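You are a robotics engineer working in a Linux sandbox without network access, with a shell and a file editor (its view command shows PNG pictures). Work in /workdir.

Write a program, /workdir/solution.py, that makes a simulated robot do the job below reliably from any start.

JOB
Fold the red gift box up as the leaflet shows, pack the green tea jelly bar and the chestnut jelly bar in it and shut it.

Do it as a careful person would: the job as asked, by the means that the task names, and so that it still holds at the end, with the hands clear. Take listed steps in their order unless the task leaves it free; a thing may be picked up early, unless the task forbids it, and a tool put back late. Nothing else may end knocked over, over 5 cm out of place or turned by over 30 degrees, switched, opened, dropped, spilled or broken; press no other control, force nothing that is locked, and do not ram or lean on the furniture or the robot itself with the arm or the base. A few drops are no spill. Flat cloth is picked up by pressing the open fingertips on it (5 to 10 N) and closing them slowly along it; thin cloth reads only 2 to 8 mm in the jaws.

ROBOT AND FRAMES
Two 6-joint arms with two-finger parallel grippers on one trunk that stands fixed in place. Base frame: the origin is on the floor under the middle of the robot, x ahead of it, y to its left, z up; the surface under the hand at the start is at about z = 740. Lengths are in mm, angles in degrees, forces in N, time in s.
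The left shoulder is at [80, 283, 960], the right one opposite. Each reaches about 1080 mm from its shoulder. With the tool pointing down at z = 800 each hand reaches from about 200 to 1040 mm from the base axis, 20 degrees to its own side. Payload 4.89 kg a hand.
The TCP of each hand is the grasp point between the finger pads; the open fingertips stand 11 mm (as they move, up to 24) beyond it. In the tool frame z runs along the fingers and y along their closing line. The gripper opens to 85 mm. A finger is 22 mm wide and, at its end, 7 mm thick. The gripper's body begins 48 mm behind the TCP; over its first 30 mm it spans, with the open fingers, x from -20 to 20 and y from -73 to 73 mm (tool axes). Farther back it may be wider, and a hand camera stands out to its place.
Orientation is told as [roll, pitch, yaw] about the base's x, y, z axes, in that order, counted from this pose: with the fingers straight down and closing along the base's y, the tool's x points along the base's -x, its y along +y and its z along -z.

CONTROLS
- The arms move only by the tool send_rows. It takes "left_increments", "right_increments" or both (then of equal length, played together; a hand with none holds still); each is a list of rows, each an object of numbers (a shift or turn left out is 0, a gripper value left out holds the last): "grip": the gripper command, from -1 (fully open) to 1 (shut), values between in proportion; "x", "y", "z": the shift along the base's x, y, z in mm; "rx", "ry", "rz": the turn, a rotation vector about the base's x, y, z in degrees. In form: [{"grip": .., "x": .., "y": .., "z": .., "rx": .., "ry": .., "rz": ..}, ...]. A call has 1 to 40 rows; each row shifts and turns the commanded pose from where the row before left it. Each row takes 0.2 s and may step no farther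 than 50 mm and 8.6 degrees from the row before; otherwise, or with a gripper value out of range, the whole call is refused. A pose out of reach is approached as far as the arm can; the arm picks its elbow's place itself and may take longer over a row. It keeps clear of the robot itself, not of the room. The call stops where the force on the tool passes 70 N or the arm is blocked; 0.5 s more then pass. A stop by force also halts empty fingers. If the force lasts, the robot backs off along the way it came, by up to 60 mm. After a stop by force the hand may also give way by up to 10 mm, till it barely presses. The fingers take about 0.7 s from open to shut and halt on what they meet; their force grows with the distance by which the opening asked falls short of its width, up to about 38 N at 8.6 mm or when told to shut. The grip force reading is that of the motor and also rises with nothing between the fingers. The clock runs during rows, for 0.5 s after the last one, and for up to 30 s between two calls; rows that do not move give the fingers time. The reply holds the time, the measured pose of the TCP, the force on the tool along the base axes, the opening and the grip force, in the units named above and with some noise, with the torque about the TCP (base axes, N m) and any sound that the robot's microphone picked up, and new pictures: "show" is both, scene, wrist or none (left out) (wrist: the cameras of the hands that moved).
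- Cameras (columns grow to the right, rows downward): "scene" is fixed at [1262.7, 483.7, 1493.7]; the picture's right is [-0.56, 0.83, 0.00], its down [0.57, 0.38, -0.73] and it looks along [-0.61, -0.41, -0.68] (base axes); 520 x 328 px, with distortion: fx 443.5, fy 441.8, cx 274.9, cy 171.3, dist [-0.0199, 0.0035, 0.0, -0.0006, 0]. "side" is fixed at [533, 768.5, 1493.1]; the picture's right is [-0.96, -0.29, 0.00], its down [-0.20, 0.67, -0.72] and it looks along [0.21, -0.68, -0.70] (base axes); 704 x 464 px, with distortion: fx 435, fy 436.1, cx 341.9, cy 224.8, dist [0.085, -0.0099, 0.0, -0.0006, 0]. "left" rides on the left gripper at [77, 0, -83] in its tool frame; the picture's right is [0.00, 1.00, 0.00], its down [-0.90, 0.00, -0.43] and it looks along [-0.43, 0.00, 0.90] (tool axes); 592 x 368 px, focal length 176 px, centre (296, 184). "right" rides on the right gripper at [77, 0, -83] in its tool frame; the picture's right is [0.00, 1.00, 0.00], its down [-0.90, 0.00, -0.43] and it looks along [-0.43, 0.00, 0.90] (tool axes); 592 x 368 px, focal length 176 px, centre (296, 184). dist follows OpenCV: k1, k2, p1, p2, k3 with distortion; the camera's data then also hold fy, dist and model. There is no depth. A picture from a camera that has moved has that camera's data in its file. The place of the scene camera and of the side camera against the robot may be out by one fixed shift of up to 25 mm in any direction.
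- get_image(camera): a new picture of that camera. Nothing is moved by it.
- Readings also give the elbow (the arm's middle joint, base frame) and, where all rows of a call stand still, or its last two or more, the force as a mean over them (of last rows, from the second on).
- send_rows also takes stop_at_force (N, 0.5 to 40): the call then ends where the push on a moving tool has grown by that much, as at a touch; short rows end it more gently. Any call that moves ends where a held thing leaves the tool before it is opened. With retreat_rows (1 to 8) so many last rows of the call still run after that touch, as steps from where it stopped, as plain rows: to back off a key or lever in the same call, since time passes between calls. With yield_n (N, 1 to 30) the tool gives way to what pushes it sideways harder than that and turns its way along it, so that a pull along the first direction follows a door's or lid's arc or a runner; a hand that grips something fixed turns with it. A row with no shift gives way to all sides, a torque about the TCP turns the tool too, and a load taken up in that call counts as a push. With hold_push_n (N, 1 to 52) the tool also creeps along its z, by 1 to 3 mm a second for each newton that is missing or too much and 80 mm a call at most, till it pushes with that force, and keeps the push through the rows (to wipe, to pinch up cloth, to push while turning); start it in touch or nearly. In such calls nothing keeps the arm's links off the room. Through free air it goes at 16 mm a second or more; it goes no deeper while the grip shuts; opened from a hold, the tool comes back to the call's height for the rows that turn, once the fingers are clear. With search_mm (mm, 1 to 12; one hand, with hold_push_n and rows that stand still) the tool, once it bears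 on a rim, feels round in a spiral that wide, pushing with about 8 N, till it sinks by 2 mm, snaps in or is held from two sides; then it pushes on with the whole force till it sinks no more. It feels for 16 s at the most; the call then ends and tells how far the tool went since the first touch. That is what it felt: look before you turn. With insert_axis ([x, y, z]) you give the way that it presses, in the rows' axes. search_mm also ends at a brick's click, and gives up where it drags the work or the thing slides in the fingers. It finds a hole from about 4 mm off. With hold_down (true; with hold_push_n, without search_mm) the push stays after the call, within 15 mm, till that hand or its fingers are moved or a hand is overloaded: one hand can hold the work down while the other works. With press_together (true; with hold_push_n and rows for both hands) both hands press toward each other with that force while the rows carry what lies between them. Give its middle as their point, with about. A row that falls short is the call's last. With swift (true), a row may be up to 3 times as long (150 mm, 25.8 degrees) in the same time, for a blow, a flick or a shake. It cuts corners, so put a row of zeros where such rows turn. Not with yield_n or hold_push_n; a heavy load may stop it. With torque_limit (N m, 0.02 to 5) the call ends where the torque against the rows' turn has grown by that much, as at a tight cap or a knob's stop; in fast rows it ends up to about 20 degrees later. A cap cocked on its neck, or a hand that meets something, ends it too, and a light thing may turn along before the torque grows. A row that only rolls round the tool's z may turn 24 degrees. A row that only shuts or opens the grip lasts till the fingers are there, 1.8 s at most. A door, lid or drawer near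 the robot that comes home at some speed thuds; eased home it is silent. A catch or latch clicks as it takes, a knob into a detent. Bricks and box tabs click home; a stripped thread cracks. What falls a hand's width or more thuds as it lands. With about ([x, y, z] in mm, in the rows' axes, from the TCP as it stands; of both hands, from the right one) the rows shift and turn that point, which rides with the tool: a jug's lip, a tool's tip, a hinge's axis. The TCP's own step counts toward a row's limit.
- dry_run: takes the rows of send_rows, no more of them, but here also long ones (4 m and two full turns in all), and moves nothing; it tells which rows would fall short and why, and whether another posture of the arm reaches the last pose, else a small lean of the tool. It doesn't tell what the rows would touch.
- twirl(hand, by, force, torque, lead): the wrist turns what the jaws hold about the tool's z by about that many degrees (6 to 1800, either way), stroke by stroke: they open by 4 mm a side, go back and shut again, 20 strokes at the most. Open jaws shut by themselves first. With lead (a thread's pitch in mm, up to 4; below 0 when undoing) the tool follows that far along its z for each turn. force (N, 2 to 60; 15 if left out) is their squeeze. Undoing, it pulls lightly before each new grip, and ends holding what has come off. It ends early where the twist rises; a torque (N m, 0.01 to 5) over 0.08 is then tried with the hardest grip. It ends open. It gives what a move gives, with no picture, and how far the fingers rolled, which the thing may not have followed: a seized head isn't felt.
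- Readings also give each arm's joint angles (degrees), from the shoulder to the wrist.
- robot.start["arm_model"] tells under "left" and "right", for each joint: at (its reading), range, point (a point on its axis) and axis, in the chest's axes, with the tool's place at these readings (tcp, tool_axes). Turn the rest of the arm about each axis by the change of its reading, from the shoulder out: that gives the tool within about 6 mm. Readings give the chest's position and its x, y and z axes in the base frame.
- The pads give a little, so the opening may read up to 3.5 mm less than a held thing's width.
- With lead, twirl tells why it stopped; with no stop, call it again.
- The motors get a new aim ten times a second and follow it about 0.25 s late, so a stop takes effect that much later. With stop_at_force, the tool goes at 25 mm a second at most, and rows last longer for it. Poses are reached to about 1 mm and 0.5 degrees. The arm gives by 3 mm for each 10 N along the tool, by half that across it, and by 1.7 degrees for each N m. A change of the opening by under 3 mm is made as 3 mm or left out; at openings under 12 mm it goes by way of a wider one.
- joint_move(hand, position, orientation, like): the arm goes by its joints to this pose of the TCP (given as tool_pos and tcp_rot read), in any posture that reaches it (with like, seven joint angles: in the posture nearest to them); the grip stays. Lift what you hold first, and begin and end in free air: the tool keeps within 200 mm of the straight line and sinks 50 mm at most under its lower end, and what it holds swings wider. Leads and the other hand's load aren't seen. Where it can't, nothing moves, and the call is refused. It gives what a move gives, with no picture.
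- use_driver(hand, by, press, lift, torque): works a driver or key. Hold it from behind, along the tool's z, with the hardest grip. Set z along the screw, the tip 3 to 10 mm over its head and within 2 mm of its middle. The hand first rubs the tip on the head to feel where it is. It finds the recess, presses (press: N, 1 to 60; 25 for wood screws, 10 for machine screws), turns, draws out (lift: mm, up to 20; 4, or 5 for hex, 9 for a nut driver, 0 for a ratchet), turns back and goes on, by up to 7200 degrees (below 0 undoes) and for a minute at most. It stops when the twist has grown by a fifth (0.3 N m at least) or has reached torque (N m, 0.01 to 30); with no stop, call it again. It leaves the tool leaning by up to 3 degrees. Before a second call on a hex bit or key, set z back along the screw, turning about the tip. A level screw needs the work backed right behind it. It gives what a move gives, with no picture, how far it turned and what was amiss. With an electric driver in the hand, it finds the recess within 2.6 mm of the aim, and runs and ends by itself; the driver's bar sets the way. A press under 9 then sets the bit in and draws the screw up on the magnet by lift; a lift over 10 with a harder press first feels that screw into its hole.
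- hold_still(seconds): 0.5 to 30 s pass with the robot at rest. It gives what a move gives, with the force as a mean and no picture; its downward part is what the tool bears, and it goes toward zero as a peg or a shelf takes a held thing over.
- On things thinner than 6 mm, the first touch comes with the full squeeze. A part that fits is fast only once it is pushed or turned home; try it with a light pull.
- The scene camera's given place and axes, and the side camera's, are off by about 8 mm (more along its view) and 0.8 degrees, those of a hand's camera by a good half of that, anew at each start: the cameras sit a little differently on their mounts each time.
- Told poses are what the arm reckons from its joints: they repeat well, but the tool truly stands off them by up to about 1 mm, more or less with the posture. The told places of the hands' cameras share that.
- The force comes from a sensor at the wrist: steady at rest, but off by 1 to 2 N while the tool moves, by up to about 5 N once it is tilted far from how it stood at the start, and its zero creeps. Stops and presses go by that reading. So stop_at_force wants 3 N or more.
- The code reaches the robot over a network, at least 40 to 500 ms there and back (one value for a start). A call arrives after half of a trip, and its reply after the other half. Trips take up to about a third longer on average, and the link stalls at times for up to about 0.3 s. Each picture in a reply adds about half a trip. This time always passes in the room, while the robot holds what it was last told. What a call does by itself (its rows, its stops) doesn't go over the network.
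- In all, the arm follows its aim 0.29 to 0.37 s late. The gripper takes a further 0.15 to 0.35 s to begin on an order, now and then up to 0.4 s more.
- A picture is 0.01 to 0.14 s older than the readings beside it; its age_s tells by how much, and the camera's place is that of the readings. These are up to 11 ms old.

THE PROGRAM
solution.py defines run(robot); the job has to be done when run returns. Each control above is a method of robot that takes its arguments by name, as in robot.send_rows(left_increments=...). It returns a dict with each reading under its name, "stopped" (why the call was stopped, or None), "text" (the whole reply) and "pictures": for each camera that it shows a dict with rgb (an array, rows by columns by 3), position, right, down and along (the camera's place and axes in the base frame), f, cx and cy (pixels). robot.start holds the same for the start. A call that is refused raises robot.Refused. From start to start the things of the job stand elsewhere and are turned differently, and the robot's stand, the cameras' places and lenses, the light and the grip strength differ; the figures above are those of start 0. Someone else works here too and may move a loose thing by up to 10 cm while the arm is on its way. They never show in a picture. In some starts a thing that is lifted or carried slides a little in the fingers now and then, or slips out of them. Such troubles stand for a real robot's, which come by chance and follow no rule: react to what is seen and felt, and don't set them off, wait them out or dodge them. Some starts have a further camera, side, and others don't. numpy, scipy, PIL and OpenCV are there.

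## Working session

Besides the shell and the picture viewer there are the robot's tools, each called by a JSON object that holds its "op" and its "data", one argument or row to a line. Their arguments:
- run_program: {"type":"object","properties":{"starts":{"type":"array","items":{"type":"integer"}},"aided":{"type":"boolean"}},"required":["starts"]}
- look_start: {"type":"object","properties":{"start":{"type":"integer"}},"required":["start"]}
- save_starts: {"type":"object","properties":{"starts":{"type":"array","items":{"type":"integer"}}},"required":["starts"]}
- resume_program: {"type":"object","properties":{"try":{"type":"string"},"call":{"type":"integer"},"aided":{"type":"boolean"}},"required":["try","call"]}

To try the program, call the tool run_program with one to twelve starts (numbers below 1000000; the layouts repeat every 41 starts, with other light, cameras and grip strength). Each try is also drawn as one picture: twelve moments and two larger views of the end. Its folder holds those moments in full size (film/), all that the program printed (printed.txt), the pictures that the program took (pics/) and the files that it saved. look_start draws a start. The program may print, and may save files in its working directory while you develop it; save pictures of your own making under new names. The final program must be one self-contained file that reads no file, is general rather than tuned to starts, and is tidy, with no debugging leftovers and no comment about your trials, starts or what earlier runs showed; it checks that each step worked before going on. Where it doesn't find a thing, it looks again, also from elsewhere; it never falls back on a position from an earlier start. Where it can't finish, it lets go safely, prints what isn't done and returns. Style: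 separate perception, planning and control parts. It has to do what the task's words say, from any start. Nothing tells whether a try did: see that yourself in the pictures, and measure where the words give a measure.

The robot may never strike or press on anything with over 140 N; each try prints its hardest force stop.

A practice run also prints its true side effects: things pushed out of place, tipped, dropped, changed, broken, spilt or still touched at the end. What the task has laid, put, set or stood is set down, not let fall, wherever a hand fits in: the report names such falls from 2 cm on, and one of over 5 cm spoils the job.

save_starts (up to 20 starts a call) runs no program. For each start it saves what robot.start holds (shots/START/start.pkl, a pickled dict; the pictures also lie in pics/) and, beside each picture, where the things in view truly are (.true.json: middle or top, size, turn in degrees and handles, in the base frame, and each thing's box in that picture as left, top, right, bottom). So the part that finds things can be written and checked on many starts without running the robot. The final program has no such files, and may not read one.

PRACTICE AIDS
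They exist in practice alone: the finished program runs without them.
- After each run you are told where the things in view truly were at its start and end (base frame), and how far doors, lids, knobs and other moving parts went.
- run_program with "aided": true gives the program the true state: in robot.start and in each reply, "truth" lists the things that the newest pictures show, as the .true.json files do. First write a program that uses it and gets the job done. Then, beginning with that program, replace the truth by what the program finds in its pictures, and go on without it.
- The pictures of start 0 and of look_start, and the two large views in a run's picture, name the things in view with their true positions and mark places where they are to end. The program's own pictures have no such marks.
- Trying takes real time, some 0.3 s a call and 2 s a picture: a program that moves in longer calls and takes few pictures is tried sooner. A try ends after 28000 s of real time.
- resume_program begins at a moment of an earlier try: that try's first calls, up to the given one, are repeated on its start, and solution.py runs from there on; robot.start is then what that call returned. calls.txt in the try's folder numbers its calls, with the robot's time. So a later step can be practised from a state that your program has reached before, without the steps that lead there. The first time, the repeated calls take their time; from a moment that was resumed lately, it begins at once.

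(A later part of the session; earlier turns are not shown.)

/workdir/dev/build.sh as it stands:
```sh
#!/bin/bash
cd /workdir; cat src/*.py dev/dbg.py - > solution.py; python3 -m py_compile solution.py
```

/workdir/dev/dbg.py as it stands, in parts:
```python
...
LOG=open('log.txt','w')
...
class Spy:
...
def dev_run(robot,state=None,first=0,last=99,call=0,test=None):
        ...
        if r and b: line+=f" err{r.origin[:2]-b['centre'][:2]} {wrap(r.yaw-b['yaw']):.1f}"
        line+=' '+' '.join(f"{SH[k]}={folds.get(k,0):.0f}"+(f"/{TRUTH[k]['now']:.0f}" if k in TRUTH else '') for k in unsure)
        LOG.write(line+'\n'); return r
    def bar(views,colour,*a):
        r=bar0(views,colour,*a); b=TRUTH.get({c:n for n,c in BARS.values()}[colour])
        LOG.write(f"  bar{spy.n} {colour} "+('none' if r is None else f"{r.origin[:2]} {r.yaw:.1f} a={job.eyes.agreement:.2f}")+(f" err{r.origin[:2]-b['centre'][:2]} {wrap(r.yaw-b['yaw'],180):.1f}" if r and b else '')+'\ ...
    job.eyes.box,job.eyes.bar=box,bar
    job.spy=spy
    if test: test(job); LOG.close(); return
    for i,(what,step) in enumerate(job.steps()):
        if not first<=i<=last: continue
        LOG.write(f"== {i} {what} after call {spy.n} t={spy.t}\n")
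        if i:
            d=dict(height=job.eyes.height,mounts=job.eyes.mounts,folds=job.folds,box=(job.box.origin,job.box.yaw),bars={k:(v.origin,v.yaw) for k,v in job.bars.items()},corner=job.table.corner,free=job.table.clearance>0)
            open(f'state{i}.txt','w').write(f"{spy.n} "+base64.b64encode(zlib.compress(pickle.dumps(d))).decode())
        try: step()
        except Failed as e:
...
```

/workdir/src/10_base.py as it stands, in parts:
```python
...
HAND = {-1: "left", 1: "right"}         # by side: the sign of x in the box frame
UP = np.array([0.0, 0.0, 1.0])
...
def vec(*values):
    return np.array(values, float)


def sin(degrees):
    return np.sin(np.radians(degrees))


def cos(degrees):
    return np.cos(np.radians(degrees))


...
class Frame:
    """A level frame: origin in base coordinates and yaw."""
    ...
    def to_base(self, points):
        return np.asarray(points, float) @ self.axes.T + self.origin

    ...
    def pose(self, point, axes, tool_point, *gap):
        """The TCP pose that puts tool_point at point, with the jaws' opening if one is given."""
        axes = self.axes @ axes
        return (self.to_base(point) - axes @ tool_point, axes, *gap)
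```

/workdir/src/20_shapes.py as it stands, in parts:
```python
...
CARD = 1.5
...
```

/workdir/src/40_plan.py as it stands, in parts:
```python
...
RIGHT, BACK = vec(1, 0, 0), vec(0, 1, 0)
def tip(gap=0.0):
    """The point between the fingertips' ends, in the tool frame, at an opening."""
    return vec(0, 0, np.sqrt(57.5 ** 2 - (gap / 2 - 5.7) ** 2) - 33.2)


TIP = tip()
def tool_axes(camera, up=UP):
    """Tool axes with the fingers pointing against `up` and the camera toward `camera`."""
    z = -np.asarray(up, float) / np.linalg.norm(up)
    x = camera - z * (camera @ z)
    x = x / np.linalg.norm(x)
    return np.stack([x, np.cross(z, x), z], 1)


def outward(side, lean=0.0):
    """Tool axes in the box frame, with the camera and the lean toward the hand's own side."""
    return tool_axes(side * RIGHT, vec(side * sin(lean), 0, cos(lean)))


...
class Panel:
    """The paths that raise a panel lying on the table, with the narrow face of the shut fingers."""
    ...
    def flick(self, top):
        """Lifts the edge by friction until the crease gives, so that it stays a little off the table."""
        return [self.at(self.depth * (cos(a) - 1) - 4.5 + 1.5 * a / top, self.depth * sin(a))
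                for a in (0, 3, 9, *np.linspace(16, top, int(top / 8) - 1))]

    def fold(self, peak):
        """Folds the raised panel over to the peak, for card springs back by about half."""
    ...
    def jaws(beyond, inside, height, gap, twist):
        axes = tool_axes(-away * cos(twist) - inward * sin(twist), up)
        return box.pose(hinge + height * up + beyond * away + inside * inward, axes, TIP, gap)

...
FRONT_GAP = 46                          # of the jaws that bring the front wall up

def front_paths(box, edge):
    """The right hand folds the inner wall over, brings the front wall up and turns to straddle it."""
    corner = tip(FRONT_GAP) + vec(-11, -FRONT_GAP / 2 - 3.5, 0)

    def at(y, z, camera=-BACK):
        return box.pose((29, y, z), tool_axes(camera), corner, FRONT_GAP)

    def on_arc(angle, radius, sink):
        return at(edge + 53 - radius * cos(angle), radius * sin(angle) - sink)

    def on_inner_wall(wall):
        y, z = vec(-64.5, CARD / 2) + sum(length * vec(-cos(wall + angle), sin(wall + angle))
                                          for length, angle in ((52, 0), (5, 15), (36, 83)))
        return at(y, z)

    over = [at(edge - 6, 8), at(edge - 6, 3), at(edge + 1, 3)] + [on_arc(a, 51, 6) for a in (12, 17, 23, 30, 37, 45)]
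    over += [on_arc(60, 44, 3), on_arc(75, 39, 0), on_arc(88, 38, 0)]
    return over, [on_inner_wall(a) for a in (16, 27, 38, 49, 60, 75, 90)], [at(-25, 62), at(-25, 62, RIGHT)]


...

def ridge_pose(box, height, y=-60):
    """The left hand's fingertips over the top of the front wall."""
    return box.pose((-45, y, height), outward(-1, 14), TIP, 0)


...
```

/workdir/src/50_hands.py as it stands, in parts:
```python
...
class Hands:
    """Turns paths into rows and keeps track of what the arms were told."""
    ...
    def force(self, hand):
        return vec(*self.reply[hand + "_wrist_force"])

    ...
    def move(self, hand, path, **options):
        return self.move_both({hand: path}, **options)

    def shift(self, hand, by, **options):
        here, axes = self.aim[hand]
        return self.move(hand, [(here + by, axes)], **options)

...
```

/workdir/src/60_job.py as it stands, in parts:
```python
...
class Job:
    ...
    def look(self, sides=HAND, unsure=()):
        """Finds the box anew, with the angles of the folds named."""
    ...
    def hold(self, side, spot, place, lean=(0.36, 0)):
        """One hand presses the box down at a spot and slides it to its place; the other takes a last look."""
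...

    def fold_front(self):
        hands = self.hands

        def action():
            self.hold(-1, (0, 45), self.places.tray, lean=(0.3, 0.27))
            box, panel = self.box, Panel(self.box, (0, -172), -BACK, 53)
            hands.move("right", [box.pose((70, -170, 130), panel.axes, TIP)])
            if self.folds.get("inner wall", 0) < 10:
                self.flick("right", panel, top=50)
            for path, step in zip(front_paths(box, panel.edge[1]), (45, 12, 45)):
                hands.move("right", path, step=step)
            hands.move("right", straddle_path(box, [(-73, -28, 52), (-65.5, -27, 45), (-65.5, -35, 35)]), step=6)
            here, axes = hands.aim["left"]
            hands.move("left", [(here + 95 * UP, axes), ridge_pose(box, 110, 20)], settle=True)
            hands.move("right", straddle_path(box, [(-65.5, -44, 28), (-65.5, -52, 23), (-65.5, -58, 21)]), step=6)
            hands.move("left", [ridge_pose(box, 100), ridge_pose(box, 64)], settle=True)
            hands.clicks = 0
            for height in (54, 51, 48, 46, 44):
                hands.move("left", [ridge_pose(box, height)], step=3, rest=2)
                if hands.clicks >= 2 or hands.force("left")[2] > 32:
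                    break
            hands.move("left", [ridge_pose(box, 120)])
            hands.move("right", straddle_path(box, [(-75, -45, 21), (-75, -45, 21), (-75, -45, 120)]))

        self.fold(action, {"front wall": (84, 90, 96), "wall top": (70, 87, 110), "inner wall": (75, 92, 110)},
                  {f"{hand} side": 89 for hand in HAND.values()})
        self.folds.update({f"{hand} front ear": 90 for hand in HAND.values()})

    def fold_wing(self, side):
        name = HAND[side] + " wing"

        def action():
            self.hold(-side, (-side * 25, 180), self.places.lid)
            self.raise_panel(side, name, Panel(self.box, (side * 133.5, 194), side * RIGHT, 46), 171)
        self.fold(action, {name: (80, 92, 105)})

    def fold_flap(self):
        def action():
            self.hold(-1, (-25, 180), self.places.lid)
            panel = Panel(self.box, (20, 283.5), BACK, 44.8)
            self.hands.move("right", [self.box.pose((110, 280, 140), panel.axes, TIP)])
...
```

{"op": "resume_program", "data": {
  "try": "041_start31",
  "call": 253,
  "aided": true
}}

```text
start 31: the program ran to its end; ended at 467 s after 16 calls; force stops 0; side effects: gift box front is still touched; gift box inner is still touched; picture: runs/042_start31/film.png
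truly, at the start (base frame, mm): red gift box middle [682.0, 48.0, 741.0], turned 47.0 degrees; green tea jelly bar middle [771.0, 240.0, 751.0], turned 146.0 degrees; red gift box inside top [681.0, 49.0, 742.0], turned 47.0 degrees; chestnut jelly bar middle [747.0, -274.0, 751.0], turned 178.0 degrees; red gift box right lid wing middle [623.0, 250.0, 741.0], turned to 0.0 degrees (shut 90.0, open 0.0); red gift box lid flap middle [491.0, 226.0, 741.0], turned to -0.0 degrees (shut 90.0, open 0.0); red gift box lid middle [552.0, 169.0, 741.0], turned to 0.0 degrees (shut 90.0, open 0.0); red gift box right back ear middle [696.0, 195.0, 741.0], turned to 0.0 degrees (shut 90.0, open 0.0); red gift box back wall middle [616.0, 110.0, 741.0], turned to -0.0 degrees (shut 90.0, open 0.0); red gift box right side middle [762.0, 134.0, 741.0], turned to -0.0 degrees (shut 90.0, open 0.0); red gift box left lid wing middle [476.0, 93.0, 741.0], turned to 0.0 degrees (shut 90.0, open 0.0); red gift box left front ear middle [669.0, -100.0, 741.0], turned to -0.0 degrees (shut 90.0, open 0.0); red gift box left side middle [602.0, -37.0, 741.0], turned to -0.0 degrees (shut 90.0, open 0.0); red gift box left back ear middle [536.0, 24.0, 741.0], turned to 0.0 degrees (shut 90.0, open 0.0); red gift box right front ear middle [828.0, 71.0, 741.0], turned to -0.0 degrees (shut 90.0, open 0.0); red gift box front wall middle [748.0, -14.0, 741.0], turned to -0.0 degrees (shut 90.0, open 0.0)
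truly, at the end (base frame, mm): red gift box middle [590.0, -1.0, 741.0], turned -92.0 degrees; green tea jelly bar middle [787.0, 393.0, 751.0], turned -90.0 degrees; red gift box inside top [591.0, -1.0, 742.0], turned -92.0 degrees; chestnut jelly bar middle [773.0, -311.0, 751.0], turned 90.0 degrees; red gift box right front ear middle [525.0, -62.0, 767.0], turned to 89.6 degrees (shut 90.0, open 0.0); red gift box wall top middle [527.0, 0.0, 794.0], turned to 70.4 degrees (shut 90.0, open 0.0); red gift box inner wall middle [530.0, 0.0, 769.0], turned to 107.9 degrees (shut 90.0, open 0.0); red gift box front wall middle [525.0, 1.0, 767.0], turned to 89.7 degrees (shut 90.0, open 0.0); red gift box left front ear middle [529.0, 63.0, 767.0], turned to 89.6 degrees (shut 90.0, open 0.0); red gift box right side middle [587.0, -93.0, 767.0], turned to 88.6 degrees (shut 90.0, open 0.0); red gift box left side middle [592.0, 90.0, 767.0], turned to 88.6 degrees (shut 90.0, open 0.0); red gift box right back ear middle [650.0, -67.0, 767.0], turned to 88.8 degrees (shut 90.0, open 0.0); red gift box left back ear middle [654.0, 61.0, 767.0], turned to 88.5 degrees (shut 90.0, open 0.0); red gift box back wall middle [680.0, -4.0, 741.0], turned to -0.2 degrees (shut 90.0, open 0.0); red gift box lid middle [767.0, -7.0, 741.0], turned to 0.1 degrees (shut 90.0, open 0.0); red gift box right lid wing middle [767.0, -114.0, 741.0], turned to 0.2 degrees (shut 90.0, open 0.0)
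truly, parts that move: red gift box right lid wing turns from 90 (shut) to 0 (open) degrees: 0 at the start, 0 to 0.2 on the way, 0.2 at the end; red gift box lid flap turns from 90 (shut) to 0 (open) degrees: -0 at the start, -0 to -0 on the way, -0 at the end; red gift box lid turns from 90 (shut) to 0 (open) degrees: 0 at the start, -0.3 to 0.1 on the way, 0.1 at the end; red gift box right back ear turns from 90 (shut) to 0 (open) degrees: 0 at the start, 0 to 89.1 on the way, 88.8 at the end; red gift box back wall turns from 90 (shut) to 0 (open) degrees: -0 at the start, -0.9 to 0.3 on the way, -0.2 at the end; red gift box right side turns from 90 (shut) to 0 (open) degrees: -0 at the start, -0 to 88.7 on the way, 88.6 at the end; red gift box left lid wing turns from 90 (shut) to 0 (open) degrees: 0 at the start, 0 to 0.5 on the way, 0.5 at the end; red gift box left front ear turns from 90 (shut) to 0 (open) degrees: -0 at the start, -0 to 102.9 on the way, 89.6 at the end
```

```bash
cd /workdir; cat runs/042_start31/log.txt | cut -c1-170
```

```text
254 t=457.2 (l F[1.8, -3.0, 18.9]) r[2] [531.5, -39.1, 785.6] F[2.1, -1.1, -0.2] g7.8/1.2 
     T LF=90 RF=90 LB=89 RB=89 LS=89 RS=89 FW=90 WT=74 IW=103 [594.0, 0.0, 742.0] -90.0 gaps None None
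256 t=458.5 (l F[1.1, -2.8, 18.9]) r[2] [530.3, -39.1, 786.0] F[2.7, 0.7, -0.2] g8.1/0.9 
     T LF=90 RF=90 LB=89 RB=89 LS=89 RS=89 FW=90 WT=74 IW=103 [593.0, 0.0, 741.0] -91.0 gaps None None
258 t=459.8 (l F[1.5, -3.0, 19.1]) r[2] [529.7, -39.2, 785.8] F[2.3, -0.7, -0.1] g8.1/1.3 
     T LF=90 RF=90 LB=89 RB=89 LS=89 RS=89 FW=90 WT=74 IW=103 [592.0, -1.0, 741.0] -91.0 gaps None None
260 t=461.0 (l F[0.4, -3.2, 19.1]) r[2] [528.7, -39.2, 785.9] F[2.7, 1.3, -0.8] g8.1/2.4 
     T LF=90 RF=90 LB=89 RB=89 LS=89 RS=89 FW=90 WT=74 IW=103 [592.0, -1.0, 741.0] -92.0 gaps None None
262 t=462.3 (l F[0.2, -2.7, 19.2]) r[2] [528.2, -39.1, 785.9] F[2.9, -1.4, -0.5] g8.5/2.0 
     T LF=90 RF=90 LB=89 RB=89 LS=89 RS=89 FW=90 WT=74 IW=103 [591.0, -1.0, 741.0] -92.0 gaps None None
264 t=463.6 (l F[-0.5, -3.2, 19.6]) r[2] [527.2, -39.2, 785.9] F[2.8, 0.4, -1.3] g8.5/2.4 
     T LF=90 RF=90 LB=89 RB=89 LS=89 RS=89 FW=90 WT=74 IW=103 [591.0, -2.0, 741.0] -92.0 gaps None None
266 t=465.1 l[3] [535.0, 49.6, 818.3] F[-1.3, -4.3, 22.4] g0.0/28.0 (r F[3.0, 0.8, -1.4]) 
     T LF=90 RF=90 LB=89 RB=89 LS=89 RS=89 FW=90 WT=74 IW=103 [591.0, -2.0, 741.0] -92.0 gaps None None
268 t=466.6 l[3] [534.0, 51.0, 828.2] F[1.0, -0.1, -0.9] g0.0/29.0 (r F[-0.2, -0.8, 1.1]) 
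     T LF=90 RF=90 LB=88 RB=89 LS=89 RS=89 FW=90 WT=70 IW=108 [590.0, -1.0, 741.0] -92.0 gaps None None
```

```bash
cd /workdir; dev/build.sh <<'E'
def run(robot):
    spy=Spy(robot,253); hands=Hands(spy); spy.watch=['right']
    hands.move('right',[(*hands.aim['right'],4.4)],rest=3)
    hands.shift('left',vec(0,0,-1.5),rest=2)
    hands.shift('left',vec(0,0,20),rest=2)
    hands.move('right',[(*hands.aim['right'],20)],rest=3)
E
```

```text
(no output)
```

{"op": "resume_program", "data": {
  "try": "041_start31",
  "call": 253,
  "aided": true
}}

```text
start 31: the program ran to its end; ended at 464 s after 8 calls; force stops 0; side effects: none; picture: runs/043_start31/film.png
truly, at the start (base frame, mm): red gift box middle [682.0, 48.0, 741.0], turned 47.0 degrees; green tea jelly bar middle [771.0, 240.0, 751.0], turned 146.0 degrees; red gift box inside top [681.0, 49.0, 742.0], turned 47.0 degrees; chestnut jelly bar middle [747.0, -274.0, 751.0], turned 178.0 degrees; red gift box right lid wing middle [623.0, 250.0, 741.0], turned to 0.0 degrees (shut 90.0, open 0.0); red gift box lid flap middle [491.0, 226.0, 741.0], turned to -0.0 degrees (shut 90.0, open 0.0); red gift box lid middle [552.0, 169.0, 741.0], turned to 0.0 degrees (shut 90.0, open 0.0); red gift box right back ear middle [696.0, 195.0, 741.0], turned to 0.0 degrees (shut 90.0, open 0.0); red gift box back wall middle [616.0, 110.0, 741.0], turned to -0.0 degrees (shut 90.0, open 0.0); red gift box right side middle [762.0, 134.0, 741.0], turned to -0.0 degrees (shut 90.0, open 0.0); red gift box left lid wing middle [476.0, 93.0, 741.0], turned to 0.0 degrees (shut 90.0, open 0.0); red gift box left front ear middle [669.0, -100.0, 741.0], turned to -0.0 degrees (shut 90.0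, open 0.0); red gift box left side middle [602.0, -37.0, 741.0], turned to -0.0 degrees (shut 90.0, open 0.0); red gift box left back ear middle [536.0, 24.0, 741.0], turned to 0.0 degrees (shut 90.0, open 0.0); red gift box right front ear middle [828.0, 71.0, 741.0], turned to -0.0 degrees (shut 90.0, open 0.0); red gift box front wall middle [748.0, -14.0, 741.0], turned to -0.0 degrees (shut 90.0, open 0.0)
truly, at the end (base frame, mm): red gift box middle [594.0, 1.0, 741.0], turned -90.0 degrees; green tea jelly bar middle [787.0, 393.0, 751.0], turned -90.0 degrees; red gift box inside top [595.0, 1.0, 742.0], turned -90.0 degrees; chestnut jelly bar middle [773.0, -311.0, 751.0], turned 90.0 degrees; red gift box right front ear middle [531.0, -61.0, 767.0], turned to 89.6 degrees (shut 90.0, open 0.0); red gift box wall top middle [531.0, 1.0, 793.0], turned to 87.0 degrees (shut 90.0, open 0.0); red gift box inner wall middle [534.0, 1.0, 768.0], turned to 92.2 degrees (shut 90.0, open 0.0); red gift box front wall middle [529.0, 1.0, 767.0], turned to 89.5 degrees (shut 90.0, open 0.0); red gift box right side middle [594.0, -91.0, 767.0], turned to 89.2 degrees (shut 90.0, open 0.0); red gift box left side middle [594.0, 92.0, 767.0], turned to 89.2 degrees (shut 90.0, open 0.0); red gift box right back ear middle [657.0, -63.0, 767.0], turned to 88.7 degrees (shut 90.0, open 0.0); red gift box left back ear middle [657.0, 64.0, 767.0], turned to 88.6 degrees (shut 90.0, open 0.0); red gift box back wall middle [685.0, 0.0, 741.0], turned to -0.1 degrees (shut 90.0, open 0.0); red gift box lid middle [772.0, 0.0, 741.0], turned to 0.1 degrees (shut 90.0, open 0.0); red gift box right lid wing middle [775.0, -107.0, 741.0], turned to 0.2 degrees (shut 90.0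, open 0.0); red gift box left lid wing middle [775.0, 107.0, 741.0], turned to 0.5 degrees (shut 90.0, open 0.0)
truly, parts that move: red gift box right lid wing turns from 90 (shut) to 0 (open) degrees: 0 at the start, 0 to 0.2 on the way, 0.2 at the end; red gift box lid flap turns from 90 (shut) to 0 (open) degrees: -0 at the start, -0 to -0 on the way, -0 at the end; red gift box lid turns from 90 (shut) to 0 (open) degrees: 0 at the start, 0 to 0.1 on the way, 0.1 at the end; red gift box right back ear turns from 90 (shut) to 0 (open) degrees: 0 at the start, 0 to 88.8 on the way, 88.7 at the end; red gift box back wall turns from 90 (shut) to 0 (open) degrees: -0 at the start, -0.8 to -0 on the way, -0.1 at the end; red gift box right side turns from 90 (shut) to 0 (open) degrees: -0 at the start, -0 to 89.2 on the way, 89.2 at the end; red gift box left lid wing turns from 90 (shut) to 0 (open) degrees: 0 at the start, 0 to 0.5 on the way, 0.5 at the end; red gift box left front ear turns from 90 (shut) to 0 (open) degrees: -0 at the start, -0 to -0 on the way, -0 at the end
```

```bash
cd /workdir; cat runs/043_start31/log.txt | cut -c1-170
```

```text
254 t=458.4 (l F[3.5, -3.2, 16.8]) r[4] [531.8, -39.2, 785.6] F[-2.2, 2.1, 0.5] g6.3/6.6 
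     T RF=90 LB=89 RB=89 LS=89 RS=89 FW=90 WT=84 IW=96 [594.0, 1.0, 742.0] -90.0 gaps None None
256 t=459.9 l[3] [535.9, 49.7, 817.7] F[3.3, -3.4, 19.7] g0.0/28.5 (r F[-0.3, 0.8, 0.2]) heard: click, click
     T RF=90 LB=89 RB=89 LS=89 RS=89 FW=90 WT=88 IW=92 [594.0, 1.0, 742.0] -90.0 gaps None None
258 t=461.4 l[3] [533.7, 51.0, 828.6] F[1.0, -0.3, -0.8] g0.0/29.1 (r F[-0.8, 0.0, 0.1]) 
     T RF=90 LB=89 RB=89 LS=89 RS=89 FW=90 WT=88 IW=92 [594.0, 1.0, 741.0] -90.0 gaps None None
260 t=463.6 (l F[1.1, 0.1, -0.8]) r[4] [532.0, -39.2, 785.6] F[-0.6, 0.0, 0.2] g20.0/0.0 
     T RF=90 LB=89 RB=89 LS=89 RS=89 FW=90 WT=87 IW=92 [594.0, 1.0, 741.0] -90.0 gaps None None
```

```bash
cd /workdir; python3 - <<'E'
p='src/40_plan.py'; s=open(p).read()
a=s.index('def front_paths(box, edge):'); b=s.index('def ridge_pose(')
s=s[:a]+'''def front_path(box):
    """The right hand folds the raised inner wall over, brings the front wall up and turns to straddle it."""
    corner = tip(FRONT_GAP) + vec(-11, -FRONT_GAP / 2 - 3.5, 0)

    def at(y, z, camera=-BACK):
        return box.pose((29, y, z), tool_axes(camera), corner, FRONT_GAP)

    def on_arc(angle, radius, sink):
        return at(-119 - radius * cos(angle), radius * sin(angle) - sink)

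    def on_inner_wall(wall):
        y, z = vec(-64.5, CARD / 2) + sum(length * vec(-cos(wall + angle), sin(wall + angle))
                                          for length, angle in ((52, 0), (5, 15), (36, 83)))
        return at(y, z)

    path = [at(-178, 8), at(-178, 3), at(-171, 3)] + [on_arc(a, 51, 6) for a in (12, 17, 23, 30, 37, 45)]
    path += [on_arc(60, 44, 3), on_arc(75, 39, 0), on_arc(88, 38, 0)]
    return path + [on_inner_wall(a) for a in np.linspace(16, 90, 14)] + [at(-25, 62), at(-25, 62, RIGHT)]


def creased_front_path(box, start):
    """Brings up a front wall that has sprung back to that angle, with the lower finger of leaning jaws."""
    def at(wall, lean, above=0.0):
        axes = tool_axes(RIGHT, vec(0, -sin(lean), cos(lean)))
        point = (40, -66 - 46 * cos(wall), 46 * sin(wall) + above)
        return box.pose(point, axes, tip(FRONT_GAP) + (0, FRONT_GAP / 2, 0), FRONT_GAP)

    start = max(start - 25, 12)
    return [at(start, 38, 110), at(start, 38)] + [at(wall, 38) for wall in np.linspace(start, 90, 10)] + [at(90, 0)]


def straddle_path(box, stages):
    """The right hand's jaws across the front wall, from (outer finger's y, inner finger's y, height)."""
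    return [box.pose((40, (outer + inner) / 2, z), outward(1), tip(inner - outer), inner - outer)
            for outer, inner, z in stages for _ in range(2)]


'''+s[b:]
open(p,'w').write(s)
p='src/60_job.py'; s=open(p).read()
a=s.index('    def fold_front(self):'); b=s.index('    def fold_wing(')
s=s[:a]+'''    def fold_front(self):
        hands = self.hands

        def action():
            self.hold(-1, (0, 45), self.places.tray, lean=(0.3, 0.27))
            wall, top, inner = (self.folds.get(name, 0) for name in ("front wall", "wall top", "inner wall"))
            panel = Panel(self.box, (0, -172), -BACK, 53)
            hands.move("right", [self.box.pose((70, -170, 140), panel.axes, TIP)])
            if wall + top + inner < 10:
                self.flick("right", panel, top=50)
                self.box = Frame(self.box.to_base((0, panel.edge[1] + 172, 0)), self.box.yaw)
            box = self.box
            if wall + top + inner < 115:
                hands.move("right", [panel.at(8, 6)] + front_path(box))
                hands.move("right", straddle_path(box, [(-73, -28, 52)]), step=6)
            else:
                hands.move("right", creased_front_path(box, wall), step=25)
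            hands.move("right", straddle_path(box, [(-65.5, -27, 45), (-65.5, -35, 35)]), step=6)
            here, axes = hands.aim["left"]
            hands.move("left", [(here + 95 * UP, axes), ridge_pose(box, 110, 20)], settle=True)
            hands.move("right", straddle_path(box, [(-65.5, -44, 28), (-65.5, -52, 23), (-65.5, -58, 21)]), step=6)
            hands.move("left", [ridge_pose(box, 100), ridge_pose(box, 64)], settle=True)
            self.lock_tabs(box)
            hands.move("left", [ridge_pose(box, 120)])
            hands.move("right", straddle_path(box, [(-75, -45, 21), (-75, -45, 21), (-75, -45, 120)]))

        self.fold(action, {"front wall": (84, 90, 96), "wall top": (60, 87, 115), "inner wall": (70, 92, 120)},
                  {f"{hand} side": 89 for hand in HAND.values()})
        self.folds.update({f"{hand} front ear": 90 for hand in HAND.values()})

    def lock_tabs(self, box):
        """Presses the wall down while the jaws narrow it, till the tabs click into the floor."""
        hands, heard = self.hands, self.hands.clicks
        for loose, tight in ((7.5, 4.4), (6.0, 2.5), (9.0, 5.5)):
            for gap, heights in ((loose, (53, 50, 48)), (tight, (47, 45, 43))):
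                hands.move("right", [(*hands.aim["right"], gap)], rest=2)
                for height in heights:
                    hands.move("left", [ridge_pose(box, height)], step=4, rest=1)
                    if hands.clicks >= heard + 2:
                        return
                    if hands.force("left")[2] > 32:
                        break
            hands.move("left", [ridge_pose(box, 62)], step=6)
            hands.move("right", [(*hands.aim["right"], 14)], rest=2)

'''+s[b:]
open(p,'w').write(s)
p='dev/dbg.py'; s=open(p).read()
s=s.replace("if test: test(job); LOG.close(); return","if test and not test(job): LOG.close(); return")
open(p,'w').write(s)
E
read n st < runs/039_start31/state6.txt
(cat <<'E'
def test(job):
    hands=job.hands; box=job.box=Frame((594,0,740),-90)
    hands.shift('left',70*UP)
    hands.aim['left']=hands.pose('left')
    hands.move("right", straddle_path(box, [(-75, -45, 21), (-75, -45, 21), (-75, -45, 120)]))
    job.folds.update({'front wall':90,'wall top':87,'inner wall':92})
    job.look(unsure=['front wall','wall top','inner wall'])
    return True
E
printf '\ndef run(robot):\n    dev_run(robot,"%s",6,99,253,test=test)\n' "$st") | dev/build.sh
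```

```text
(no output)
```

{"op": "resume_program", "data": {
  "try": "041_start31",
  "call": 253,
  "aided": true
}}

```text
start 31: the program ran to its end; ended at 652 s after 120 calls; force stops 0; side effects: none; picture: runs/044_start31/film.png
truly, at the start (base frame, mm): red gift box middle [682.0, 48.0, 741.0], turned 47.0 degrees; green tea jelly bar middle [771.0, 240.0, 751.0], turned 146.0 degrees; red gift box inside top [681.0, 49.0, 742.0], turned 47.0 degrees; chestnut jelly bar middle [747.0, -274.0, 751.0], turned 178.0 degrees; red gift box right lid wing middle [623.0, 250.0, 741.0], turned to 0.0 degrees (shut 90.0, open 0.0); red gift box lid flap middle [491.0, 226.0, 741.0], turned to -0.0 degrees (shut 90.0, open 0.0); red gift box lid middle [552.0, 169.0, 741.0], turned to 0.0 degrees (shut 90.0, open 0.0); red gift box right back ear middle [696.0, 195.0, 741.0], turned to 0.0 degrees (shut 90.0, open 0.0); red gift box back wall middle [616.0, 110.0, 741.0], turned to -0.0 degrees (shut 90.0, open 0.0); red gift box right side middle [762.0, 134.0, 741.0], turned to -0.0 degrees (shut 90.0, open 0.0); red gift box left lid wing middle [476.0, 93.0, 741.0], turned to 0.0 degrees (shut 90.0, open 0.0); red gift box left front ear middle [669.0, -100.0, 741.0], turned to -0.0 degrees (shut 90.0, open 0.0); red gift box left side middle [602.0, -37.0, 741.0], turned to -0.0 degrees (shut 90.0, open 0.0); red gift box left back ear middle [536.0, 24.0, 741.0], turned to 0.0 degrees (shut 90.0, open 0.0); red gift box right front ear middle [828.0, 71.0, 741.0], turned to -0.0 degrees (shut 90.0, open 0.0); red gift box front wall middle [748.0, -14.0, 741.0], turned to -0.0 degrees (shut 90.0, open 0.0)
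truly, at the end (base frame, mm): red gift box middle [545.0, 2.0, 741.0], turned -89.0 degrees; green tea jelly bar middle [787.0, 393.0, 751.0], turned -90.0 degrees; red gift box inside top [546.0, 2.0, 742.0], turned -89.0 degrees; chestnut jelly bar middle [773.0, -311.0, 751.0], turned 90.0 degrees; red gift box wall top middle [482.0, 1.0, 793.0], turned to 88.3 degrees (shut 90.0, open 0.0); red gift box left side middle [544.0, 93.0, 767.0], turned to 89.1 degrees (shut 90.0, open 0.0); red gift box inner wall middle [485.0, 1.0, 768.0], turned to 90.9 degrees (shut 90.0, open 0.0); red gift box front wall middle [480.0, 1.0, 767.0], turned to 89.5 degrees (shut 90.0, open 0.0); red gift box left back ear middle [607.0, 66.0, 767.0], turned to 87.9 degrees (shut 90.0, open 0.0); red gift box back wall middle [636.0, 3.0, 741.0], turned to 0.0 degrees (shut 90.0, open 0.0); red gift box right back ear middle [609.0, -61.0, 767.0], turned to 87.9 degrees (shut 90.0, open 0.0); red gift box right side middle [546.0, -90.0, 767.0], turned to 89.1 degrees (shut 90.0, open 0.0); red gift box right lid wing middle [727.0, -85.0, 761.0], turned to 85.3 degrees (shut 90.0, open 0.0); red gift box lid flap middle [796.0, 6.0, 759.0], turned to 56.8 degrees (shut 90.0, open 0.0); red gift box lid middle [723.0, 4.0, 741.0], turned to -0.0 degrees (shut 90.0, open 0.0); red gift box left lid wing middle [725.0, 94.0, 761.0], turned to 84.8 degrees (shut 90.0, open 0.0)
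truly, parts that move: red gift box right lid wing turns from 90 (shut) to 0 (open) degrees: 0 at the start, 0 to 85.4 on the way, 85.3 at the end; red gift box lid flap turns from 90 (shut) to 0 (open) degrees: -0 at the start, -0 to 56.8 on the way, 56.8 at the end; red gift box lid turns from 90 (shut) to 0 (open) degrees: 0 at the start, -0.2 to 0.1 on the way, -0 at the end; red gift box right back ear turns from 90 (shut) to 0 (open) degrees: 0 at the start, 0 to 88.8 on the way, 87.9 at the end; red gift box back wall turns from 90 (shut) to 0 (open) degrees: -0 at the start, -0.6 to 0.2 on the way, 0 at the end; red gift box right side turns from 90 (shut) to 0 (open) degrees: -0 at the start, -0 to 89.2 on the way, 89.1 at the end; red gift box left lid wing turns from 90 (shut) to 0 (open) degrees: 0 at the start, 0 to 84.9 on the way, 84.8 at the end; red gift box left front ear turns from 90 (shut) to 0 (open) degrees: -0 at the start, -0 to 92.6 on the way, 89.6 at the end
Backing off: the arm cannot get there: row 11 (row 11: joint 3 at its end (1 is at the shoulder); short by 8.0 mm and 3.0 degrees)
FAILED 10 fold the back wall up the arm cannot get there: row 6 (row 6: joint 3 at its end (1 is at the shoulder); short by 18.0 mm and 0.0 degrees) call 373
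```

```bash
cd /workdir; grep -v '^[0-9]' runs/044_start31/log.txt | cut -c1-170
```

```text
  look258 [590.7  -1.3] -89.7 a=0.98 err[-1.3 -0.3] 0.3 FW=51/51 WT=31/37 IW=80/72
== 6 fold the front wall over and lock its tabs after call 258 t=461.5
  look261 [590.6  -1.6] -89.5 a=0.93 err[-1.4 -0.6] 0.5 
  look266 [590.3  -1.9] -89.5 a=0.87 err[-1.7 -0.9] 0.5 
  look303 [588.5  -1.4] -89.0 a=0.97 err[-0.5 -0.4] -0.0 FW=89/90 WT=87/89 IW=92/90 LS=90/89 RS=90/89
== 7 crease the left wing after call 303 t=533.4
  look306 [588.5  -0.9] -89.3 a=0.97 err[-0.5  0.1] -0.3 
  look313 [552.6  -1.4] -88.8 a=0.94 err[-0.4 -0.4] 0.2 
  look323 [552.2  -1.5] -88.6 a=0.95 err[-0.8 -0.5] 0.4 LW=89/85
== 8 crease the right wing after call 323 t=567.4
  look326 [551.9  -1.6] -88.4 a=0.96 err[-1.1 -0.6] 0.6 
  look333 [544.3  -0.7] -88.2 a=0.96 err[-1.7 -0.7] 0.8 
  look343 [544.8  -0.5] -88.4 a=0.94 err[-1.2 -0.5] 0.6 RW=91/85
== 9 crease the flap after call 343 t=599.9
  look346 [544.5  -0.9] -88.4 a=0.96 err[-1.5 -0.9] 0.6 
  look351 [544.3  -1.1] -88.5 a=0.96 err[-1.7 -1.1] 0.5 
  look363 [544.3   0.4] -88.9 a=0.97 err[-0.7 -0.6] 0.1 FL=59/57
== 10 fold the back wall up after call 363 t=635.8
  look366 [543.7   0.5] -88.9 a=0.96 err[-1.3 -0.5] 0.1 
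  look371 [544.    0.1] -88.9 a=0.93 err[-1.  -0.9] 0.1 
FAILED the arm cannot get there: row 6 (row 6: joint 3 at its end (1 is at the shoulder); short by 18.0 mm and 0.0 degrees)
```

```bash
cd /workdir; tail -8 runs/044_start31/log.txt | cut -c1-260; awk '$1>=267 && $1<=303' runs/044_start31/log.txt | cut -c1-150; cat dev/arm.py; sed -n 160,226p dev/70_tray_aided_v2.py
```

```text
368 t=643.2 l[8] [538.5, 33.3, 767.8] F[1.9, -1.3, 1.2] g0.0/28.4 (r F[-0.1, 0.9, -0.6]) stopped in row 7 (left hand): F
369 t=645.0 l[5] [538.6, 33.4, 766.9] F[-2.6, 0.2, 23.1] g0.0/29.0 (r F[0.0, 0.9, -0.8]) 
370 t=646.3 (l F[-2.3, 0.2, 23.1]) r[3] [598.1, -120.5, 976.2] F[-0.6, 0.8, -0.4] g0.0/31.5 
371 get_image {'camera': 'right'}
  look371 [544.    0.1] -88.9 a=0.93 err[-1.  -0.9] 0.1 
372 t=649.8 (l F[-3.4, 0.2, 26.4]) r[17] [770.1, -90.3, 878.2] F[-1.8, -0.4, 0.6] g25.9/0.1 right hand out of reach, approached as far as the arm can: row 11 (row 11: joint 3 at its end (1 is at the shoulder); short by 8.0 mm and 3.0 degrees)
373 t=652.1 l[13] [539.0, 33.6, 802.8] F[2.3, -0.7, -0.4] g11.8/0.1 r[13] [768.9, -90.7, 894.6] F[-1.3, 0.1, 0.0] g25.9/0.0 right hand out of reach, approached as far as the arm can: row 6 (row 6: joint 3 at its end (1 is at the shoulder); short by 18.0 mm and
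FAILED the arm cannot get there: row 6 (row 6: joint 3 at its end (1 is at the shoulder); short by 18.0 mm and 0.0 degrees)
267 t=475.8 (l F[-4.5, 1.5, 23.6]) r[12] [421.8, -73.1, 904.3] F[0.2, -0.1, 0.5] g0.0/31.4 
268 t=483.8 (l F[-3.6, 1.6, 22.9]) r[32] [548.2, -41.7, 807.6] F[-1.2, 0.5, 0.1] g45.9/0.9 
269 t=485.7 (l F[-2.6, 1.2, 22.7]) r[5] [541.6, -42.3, 800.8] F[-1.2, 0.0, -0.1] g30.3/0.8 stopped in row 5 (right hand): the held thing left the tool
270 t=486.6 (l F[-2.7, 1.4, 23.0]) r[1] [541.4, -42.1, 798.8] F[0.2, 1.2, 1.7] g30.3/0.3 
271 t=488.8 l[7] [609.3, 49.2, 869.3] F[1.5, -0.6, -0.6] g0.0/28.0 (r F[-0.5, 0.4, 0.5]) 
272 t=491.5 (l F[1.3, -0.4, -0.7]) r[8] [530.1, -42.1, 785.4] F[-0.7, 0.3, 2.7] g7.8/1.5 stopped in row 8 (right hand): the held thing left the tool; 
273 t=493.3 (l F[1.4, -0.4, -0.7]) r[1] [528.8, -42.8, 785.3] F[-0.4, 0.2, 0.6] g8.1/1.7 
274 t=495.1 l[5] [530.0, 48.7, 827.0] F[1.6, -0.2, -0.7] g0.0/28.2 (r F[0.1, 0.3, 0.4]) 
275 t=496.4 (l F[1.6, -0.2, -0.9]) r[3] [528.4, -42.8, 785.6] F[-0.1, 0.1, 0.5] g7.8/1.2 
276 t=497.9 l[4] [530.6, 48.1, 819.5] F[0.9, -0.3, 5.3] g0.0/28.3 (r F[-0.1, 0.1, -0.5]) 
277 t=499.0 l[2] [530.7, 48.2, 818.5] F[1.4, -0.7, 10.8] g0.0/28.8 (r F[-0.5, 0.3, -0.5]) 
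278 t=500.2 l[2] [530.4, 48.8, 813.8] F[3.0, 1.3, 5.9] g0.0/28.3 (r F[-1.3, 0.8, 0.2]) 
279 t=502.3 (l F[3.5, 0.8, 5.7]) r[3] [527.3, -42.6, 785.7] F[-3.9, -1.4, 0.0] g7.0/9.7 
280 t=503.4 l[2] [530.7, 48.6, 813.8] F[4.2, 1.4, 6.9] g0.0/28.0 (r F[-4.0, -1.1, 0.3]) 
281 t=504.6 l[2] [530.9, 48.6, 813.7] F[2.9, 1.7, 11.9] g0.0/28.0 (r F[-3.3, -1.2, 0.4]) 
282 t=505.7 l[2] [530.9, 48.6, 813.6] F[2.5, 2.3, 16.4] g0.0/28.6 (r F[-2.8, -1.4, -0.1]) 
283 t=507.2 l[4] [529.8, 48.0, 825.1] F[1.5, -0.5, -1.1] g0.0/28.4 (r F[-0.3, 0.3, 0.9]) 
284 t=508.9 (l F[1.6, -0.5, -1.5]) r[3] [528.6, -42.2, 786.0] F[0.0, 0.0, 0.7] g14.4/1.3 
285 t=510.7 (l F[1.6, -0.4, -1.3]) r[3] [528.6, -42.2, 785.9] F[0.0, -0.2, 0.4] g6.3/5.3 
286 t=512.2 l[4] [530.4, 47.9, 820.5] F[1.0, -1.4, 8.0] g0.0/28.4 (r F[0.2, -0.2, 0.5]) 
287 t=513.3 l[2] [531.0, 48.1, 819.2] F[2.0, -0.9, 12.2] g0.0/28.6 (r F[-0.3, 0.2, 0.6]) 
288 t=514.4 l[2] [531.6, 48.0, 818.3] F[2.3, 1.2, 15.7] g0.0/28.5 (r F[-0.3, -0.3, 0.3]) 
289 t=516.2 (l F[2.8, 1.3, 15.2]) r[3] [528.1, -42.3, 785.6] F[0.2, -0.2, 0.4] g6.3/15.4 
290 t=517.3 l[2] [531.6, 47.9, 818.1] F[2.3, 1.3, 15.8] g0.0/28.6 (r F[-0.2, -0.8, 0.2]) 
291 t=518.4 l[2] [531.6, 47.9, 817.9] F[2.9, 0.3, 19.2] g0.0/28.2 (r F[-0.6, -0.8, 0.2]) 
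292 t=519.5 l[2] [531.6, 47.7, 817.4] F[1.9, 1.2, 23.7] g0.0/28.6 (r F[0.3, -0.3, 0.5]) 
293 t=521.1 l[4] [529.7, 48.5, 825.2] F[1.1, -0.4, -0.9] g0.0/27.9 (r F[0.2, 0.3, 0.1]) 
294 t=522.6 (l F[0.5, -0.3, -0.7]) r[3] [528.3, -42.2, 785.5] F[0.2, 0.0, 0.2] g13.7/0.0 
295 t=524.1 (l F[1.0, -0.2, -0.6]) r[3] [528.3, -42.3, 785.5] F[0.0, 0.0, -0.1] g9.6/0.0 
296 t=525.6 l[4] [531.1, 48.2, 819.2] F[2.3, -0.6, 5.1] g0.0/28.5 (r F[0.1, 0.3, 0.4]) 
297 t=526.8 l[2] [530.9, 48.1, 818.4] F[1.9, -0.9, 9.0] g0.0/28.3 (r F[0.0, 0.3, 0.0]) 
298 t=527.9 l[2] [531.1, 48.1, 817.8] F[1.5, -0.7, 12.6] g0.0/28.7 (r F[-0.2, 0.0, 0.0]) heard: click, click
299 t=529.1 l[2] [529.8, 48.0, 883.9] F[1.4, -0.6, -1.3] g0.0/28.2 (r F[-0.2, -0.3, 0.5]) 
300 t=531.5 (l F[1.3, -0.4, -1.5]) r[8] [530.5, -42.6, 884.3] F[-0.8, -0.2, -0.1] g30.3/0.0 
301 t=533.4 l[6] [645.7, 120.8, 976.0] F[2.0, -0.7, -1.1] g0.0/28.4 r[6] [645.2, -123.3, 976.4] F[-0.6, 0.6, 0.3] g0.0/31.1 
302 get_image {'camera': 'left'}
303 get_image {'camera': 'right'}
import numpy as np, pickle
from scipy.spatial.transform import Rotation as R
from scipy.optimize import least_squares
def fk(m,q,chest=(0,0,960)):
    p=np.array(m['tcp'],float); A=np.array(m['tool_axes'],float).T
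    for i in range(6,-1,-1):
        ax=np.array(m['axis'][i]); 
        if not ax.any(): continue
        r=R.from_rotvec(ax/np.linalg.norm(ax)*np.radians(q[i]-m['at'][i])).as_matrix(); c=np.array(m['point'][i])
        p=c+r@(p-c); A=r@A
    return p+chest,A
def ik(m,p,A,q0):
    def f(q):
        pp,AA=fk(m,q); return np.r_[pp-p,200*R.from_matrix(AA@A.T).as_rotvec(),q[2]]
    return least_squares(f,np.array(q0,float)).x

    def raise_back(self, side=1, start=0):
        hands, box, hand = self.hands, self.box, HAND[side]

        def at(a, gap, off=0):
            up = vec(0, cos(a + start + 50), sin(a + start + 50))
            return box.pose(self.lid_point(side * 87.5, a, a + start, 62, 15) + off * up, tool_axes(vec(0, -1, 0), up), TIP) + (gap,)
        hands.move(hand, [at(0, 26, 90), at(0, 26, 50)], settle=True)
        hands.move(hand, [at(0, 26), at(0, 12), at(0, 0)], step=20, rest=3)
        print(hands.force(hand), hands.gap(hand)); show(hands, 'pinched')
        hands.move(hand, [at(a, 0) for a in range(5, 91, 5)])
        print(hands.force(hand)); show(hands, 'up')
        hands.move(hand, [at(a, 0) for a in range(85, 44, -5)] + [at(45, 24)] * 4 + [at(45, 24, 70)], settle=True)
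        show(hands, 'rest')

    def shut_lid(self, side=1):
        hands, box, hand, other = self.hands, self.box, HAND[side], HAND[-side]
        axes = tool_axes(vec(0, -1, 0), vec(side * sin(60), 0, cos(60)))
        corners = [TIP + (x, y, -back) for x in (-11, 11) for y in (-7, 7) for back in (0, 22)]

        def press(wall, lid, along, off=0.0, x=68):
            normal = vec(0, sin(wall + lid), -cos(wall + lid))
            depth = min((axes @ (c - TIP)) @ normal for c in corners)
            return box.pose(self.lid_point(side * x, wall, wall + lid, along, depth - 0.75 - off), axes, TIP) + (0,)
        start = press(30, 10, 10, 0, 125)
        hands.move(hand, [(start[0] + 100 * UP, start[1], 0), start], settle=True)
        hands.move(hand, [press(30, 10, 10)] + [press(a, 10, 8) for a in range(35, 91, 5)], step=20)
        print(hands.force(hand)); show(hands, 'upright')
        along = lambda lid: np.interp(lid, (10, 30, 45, 58, 70), (8, 18, 32, 60, 90))
        lid = lambda a: press(90, a, along(a))
        for end in (22, 34, 46, 58):
            hands.move(hand, [lid(a) for a in (end - 8, end - 4, end)], step=12)
            print(hands.force(hand)); show(hands, 'lid')
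        tucking = tool_axes(vec(-side, 0, 0), vec(-side * 0.25, -0.55, 1))

        def tuck(lid, flap, off=0.0):
            a = 90 + lid + flap
            point = self.lid_point(-side * 20, 90, 90 + lid, 122.1) + 30 * vec(0, cos(a), sin(a)) - (0.75 + off) * vec(0, -sin(a), cos(a))
            return box.pose(point, tucking, TIP + (0, side * 7, 0)) + (0,)
        hands.move(other, [box.pose((-side * 150, -90, 190), tucking, TIP) + (0,), tuck(58, 50, 60), tuck(58, 50, 10)], settle=True)
        hands.move(other, [tuck(58, a) for a in range(50, 111, 10)])
        print(hands.force(hand), hands.force(other)); show(hands, 'flap')
        hands.move_both({hand: [lid(a) for a in (61, 64, 67, 70)], other: [tuck(a, 109) for a in (61, 64, 67, 70)]})
        print(hands.force(hand), hands.force(other)); show(hands, 'in')
        hands.move(hand, [lid(a) for a in (73, 76, 79)])
        print(hands.force(hand), hands.force(other)); show(hands, 'in')
        hands.shift(other, box.axes @ vec(-side * 30, -60, 50))
        for a in (84, 88, 90, 91):
            hands.move(hand, [lid(a)], step=3, rest=2)
            print(hands.force(hand)); show(hands, 'home')
        hands.shift(hand, 80 * UP, step=10)
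        show(hands, 'free')
        hands.robot.hold_still(seconds=8)

    def pack(self, side, centre, yaw):
        hands, box, hand = self.hands, self.box, HAND[side]
        bar = Frame((*centre[:2], box.origin[2]), wrap(2 * (yaw + 90)) / 2 - 90)
        axes, tip = tool_axes(vec(0, -1, 0)), vec(0, 0, tip_length(52))
        hands.move(hand, [bar.pose((0, 0, z), axes, tip) + (72,) for z in (110, 8)], settle=True)
        hands.move(hand, [hands.aim[hand] + (48,)], rest=4)
        print('grip', hands.gap(hand), hands.reply[hand + '_grip_force'])
        hands.move(hand, [bar.pose((0, 0, 100), axes, tip), box.pose((side * 32, 2, 100), axes, tip), box.pose((side * 32, 2, 14), axes, tip)], rest=2)
        print('carry', hands.gap(hand), hands.force(hand))
        hands.touch(hand, -8 * UP, 3)
        hands.move(hand, [hands.aim[hand] + (58,)], rest=3)
        print('set', box.from_base(hands.point(hand, tip)), hands.force(hand))
        hands.move(hand, [box.pose((side * 32, 2, 110), axes, tip), box.pose((side * 230, 0, 130), axes, tip)], settle=True)
```

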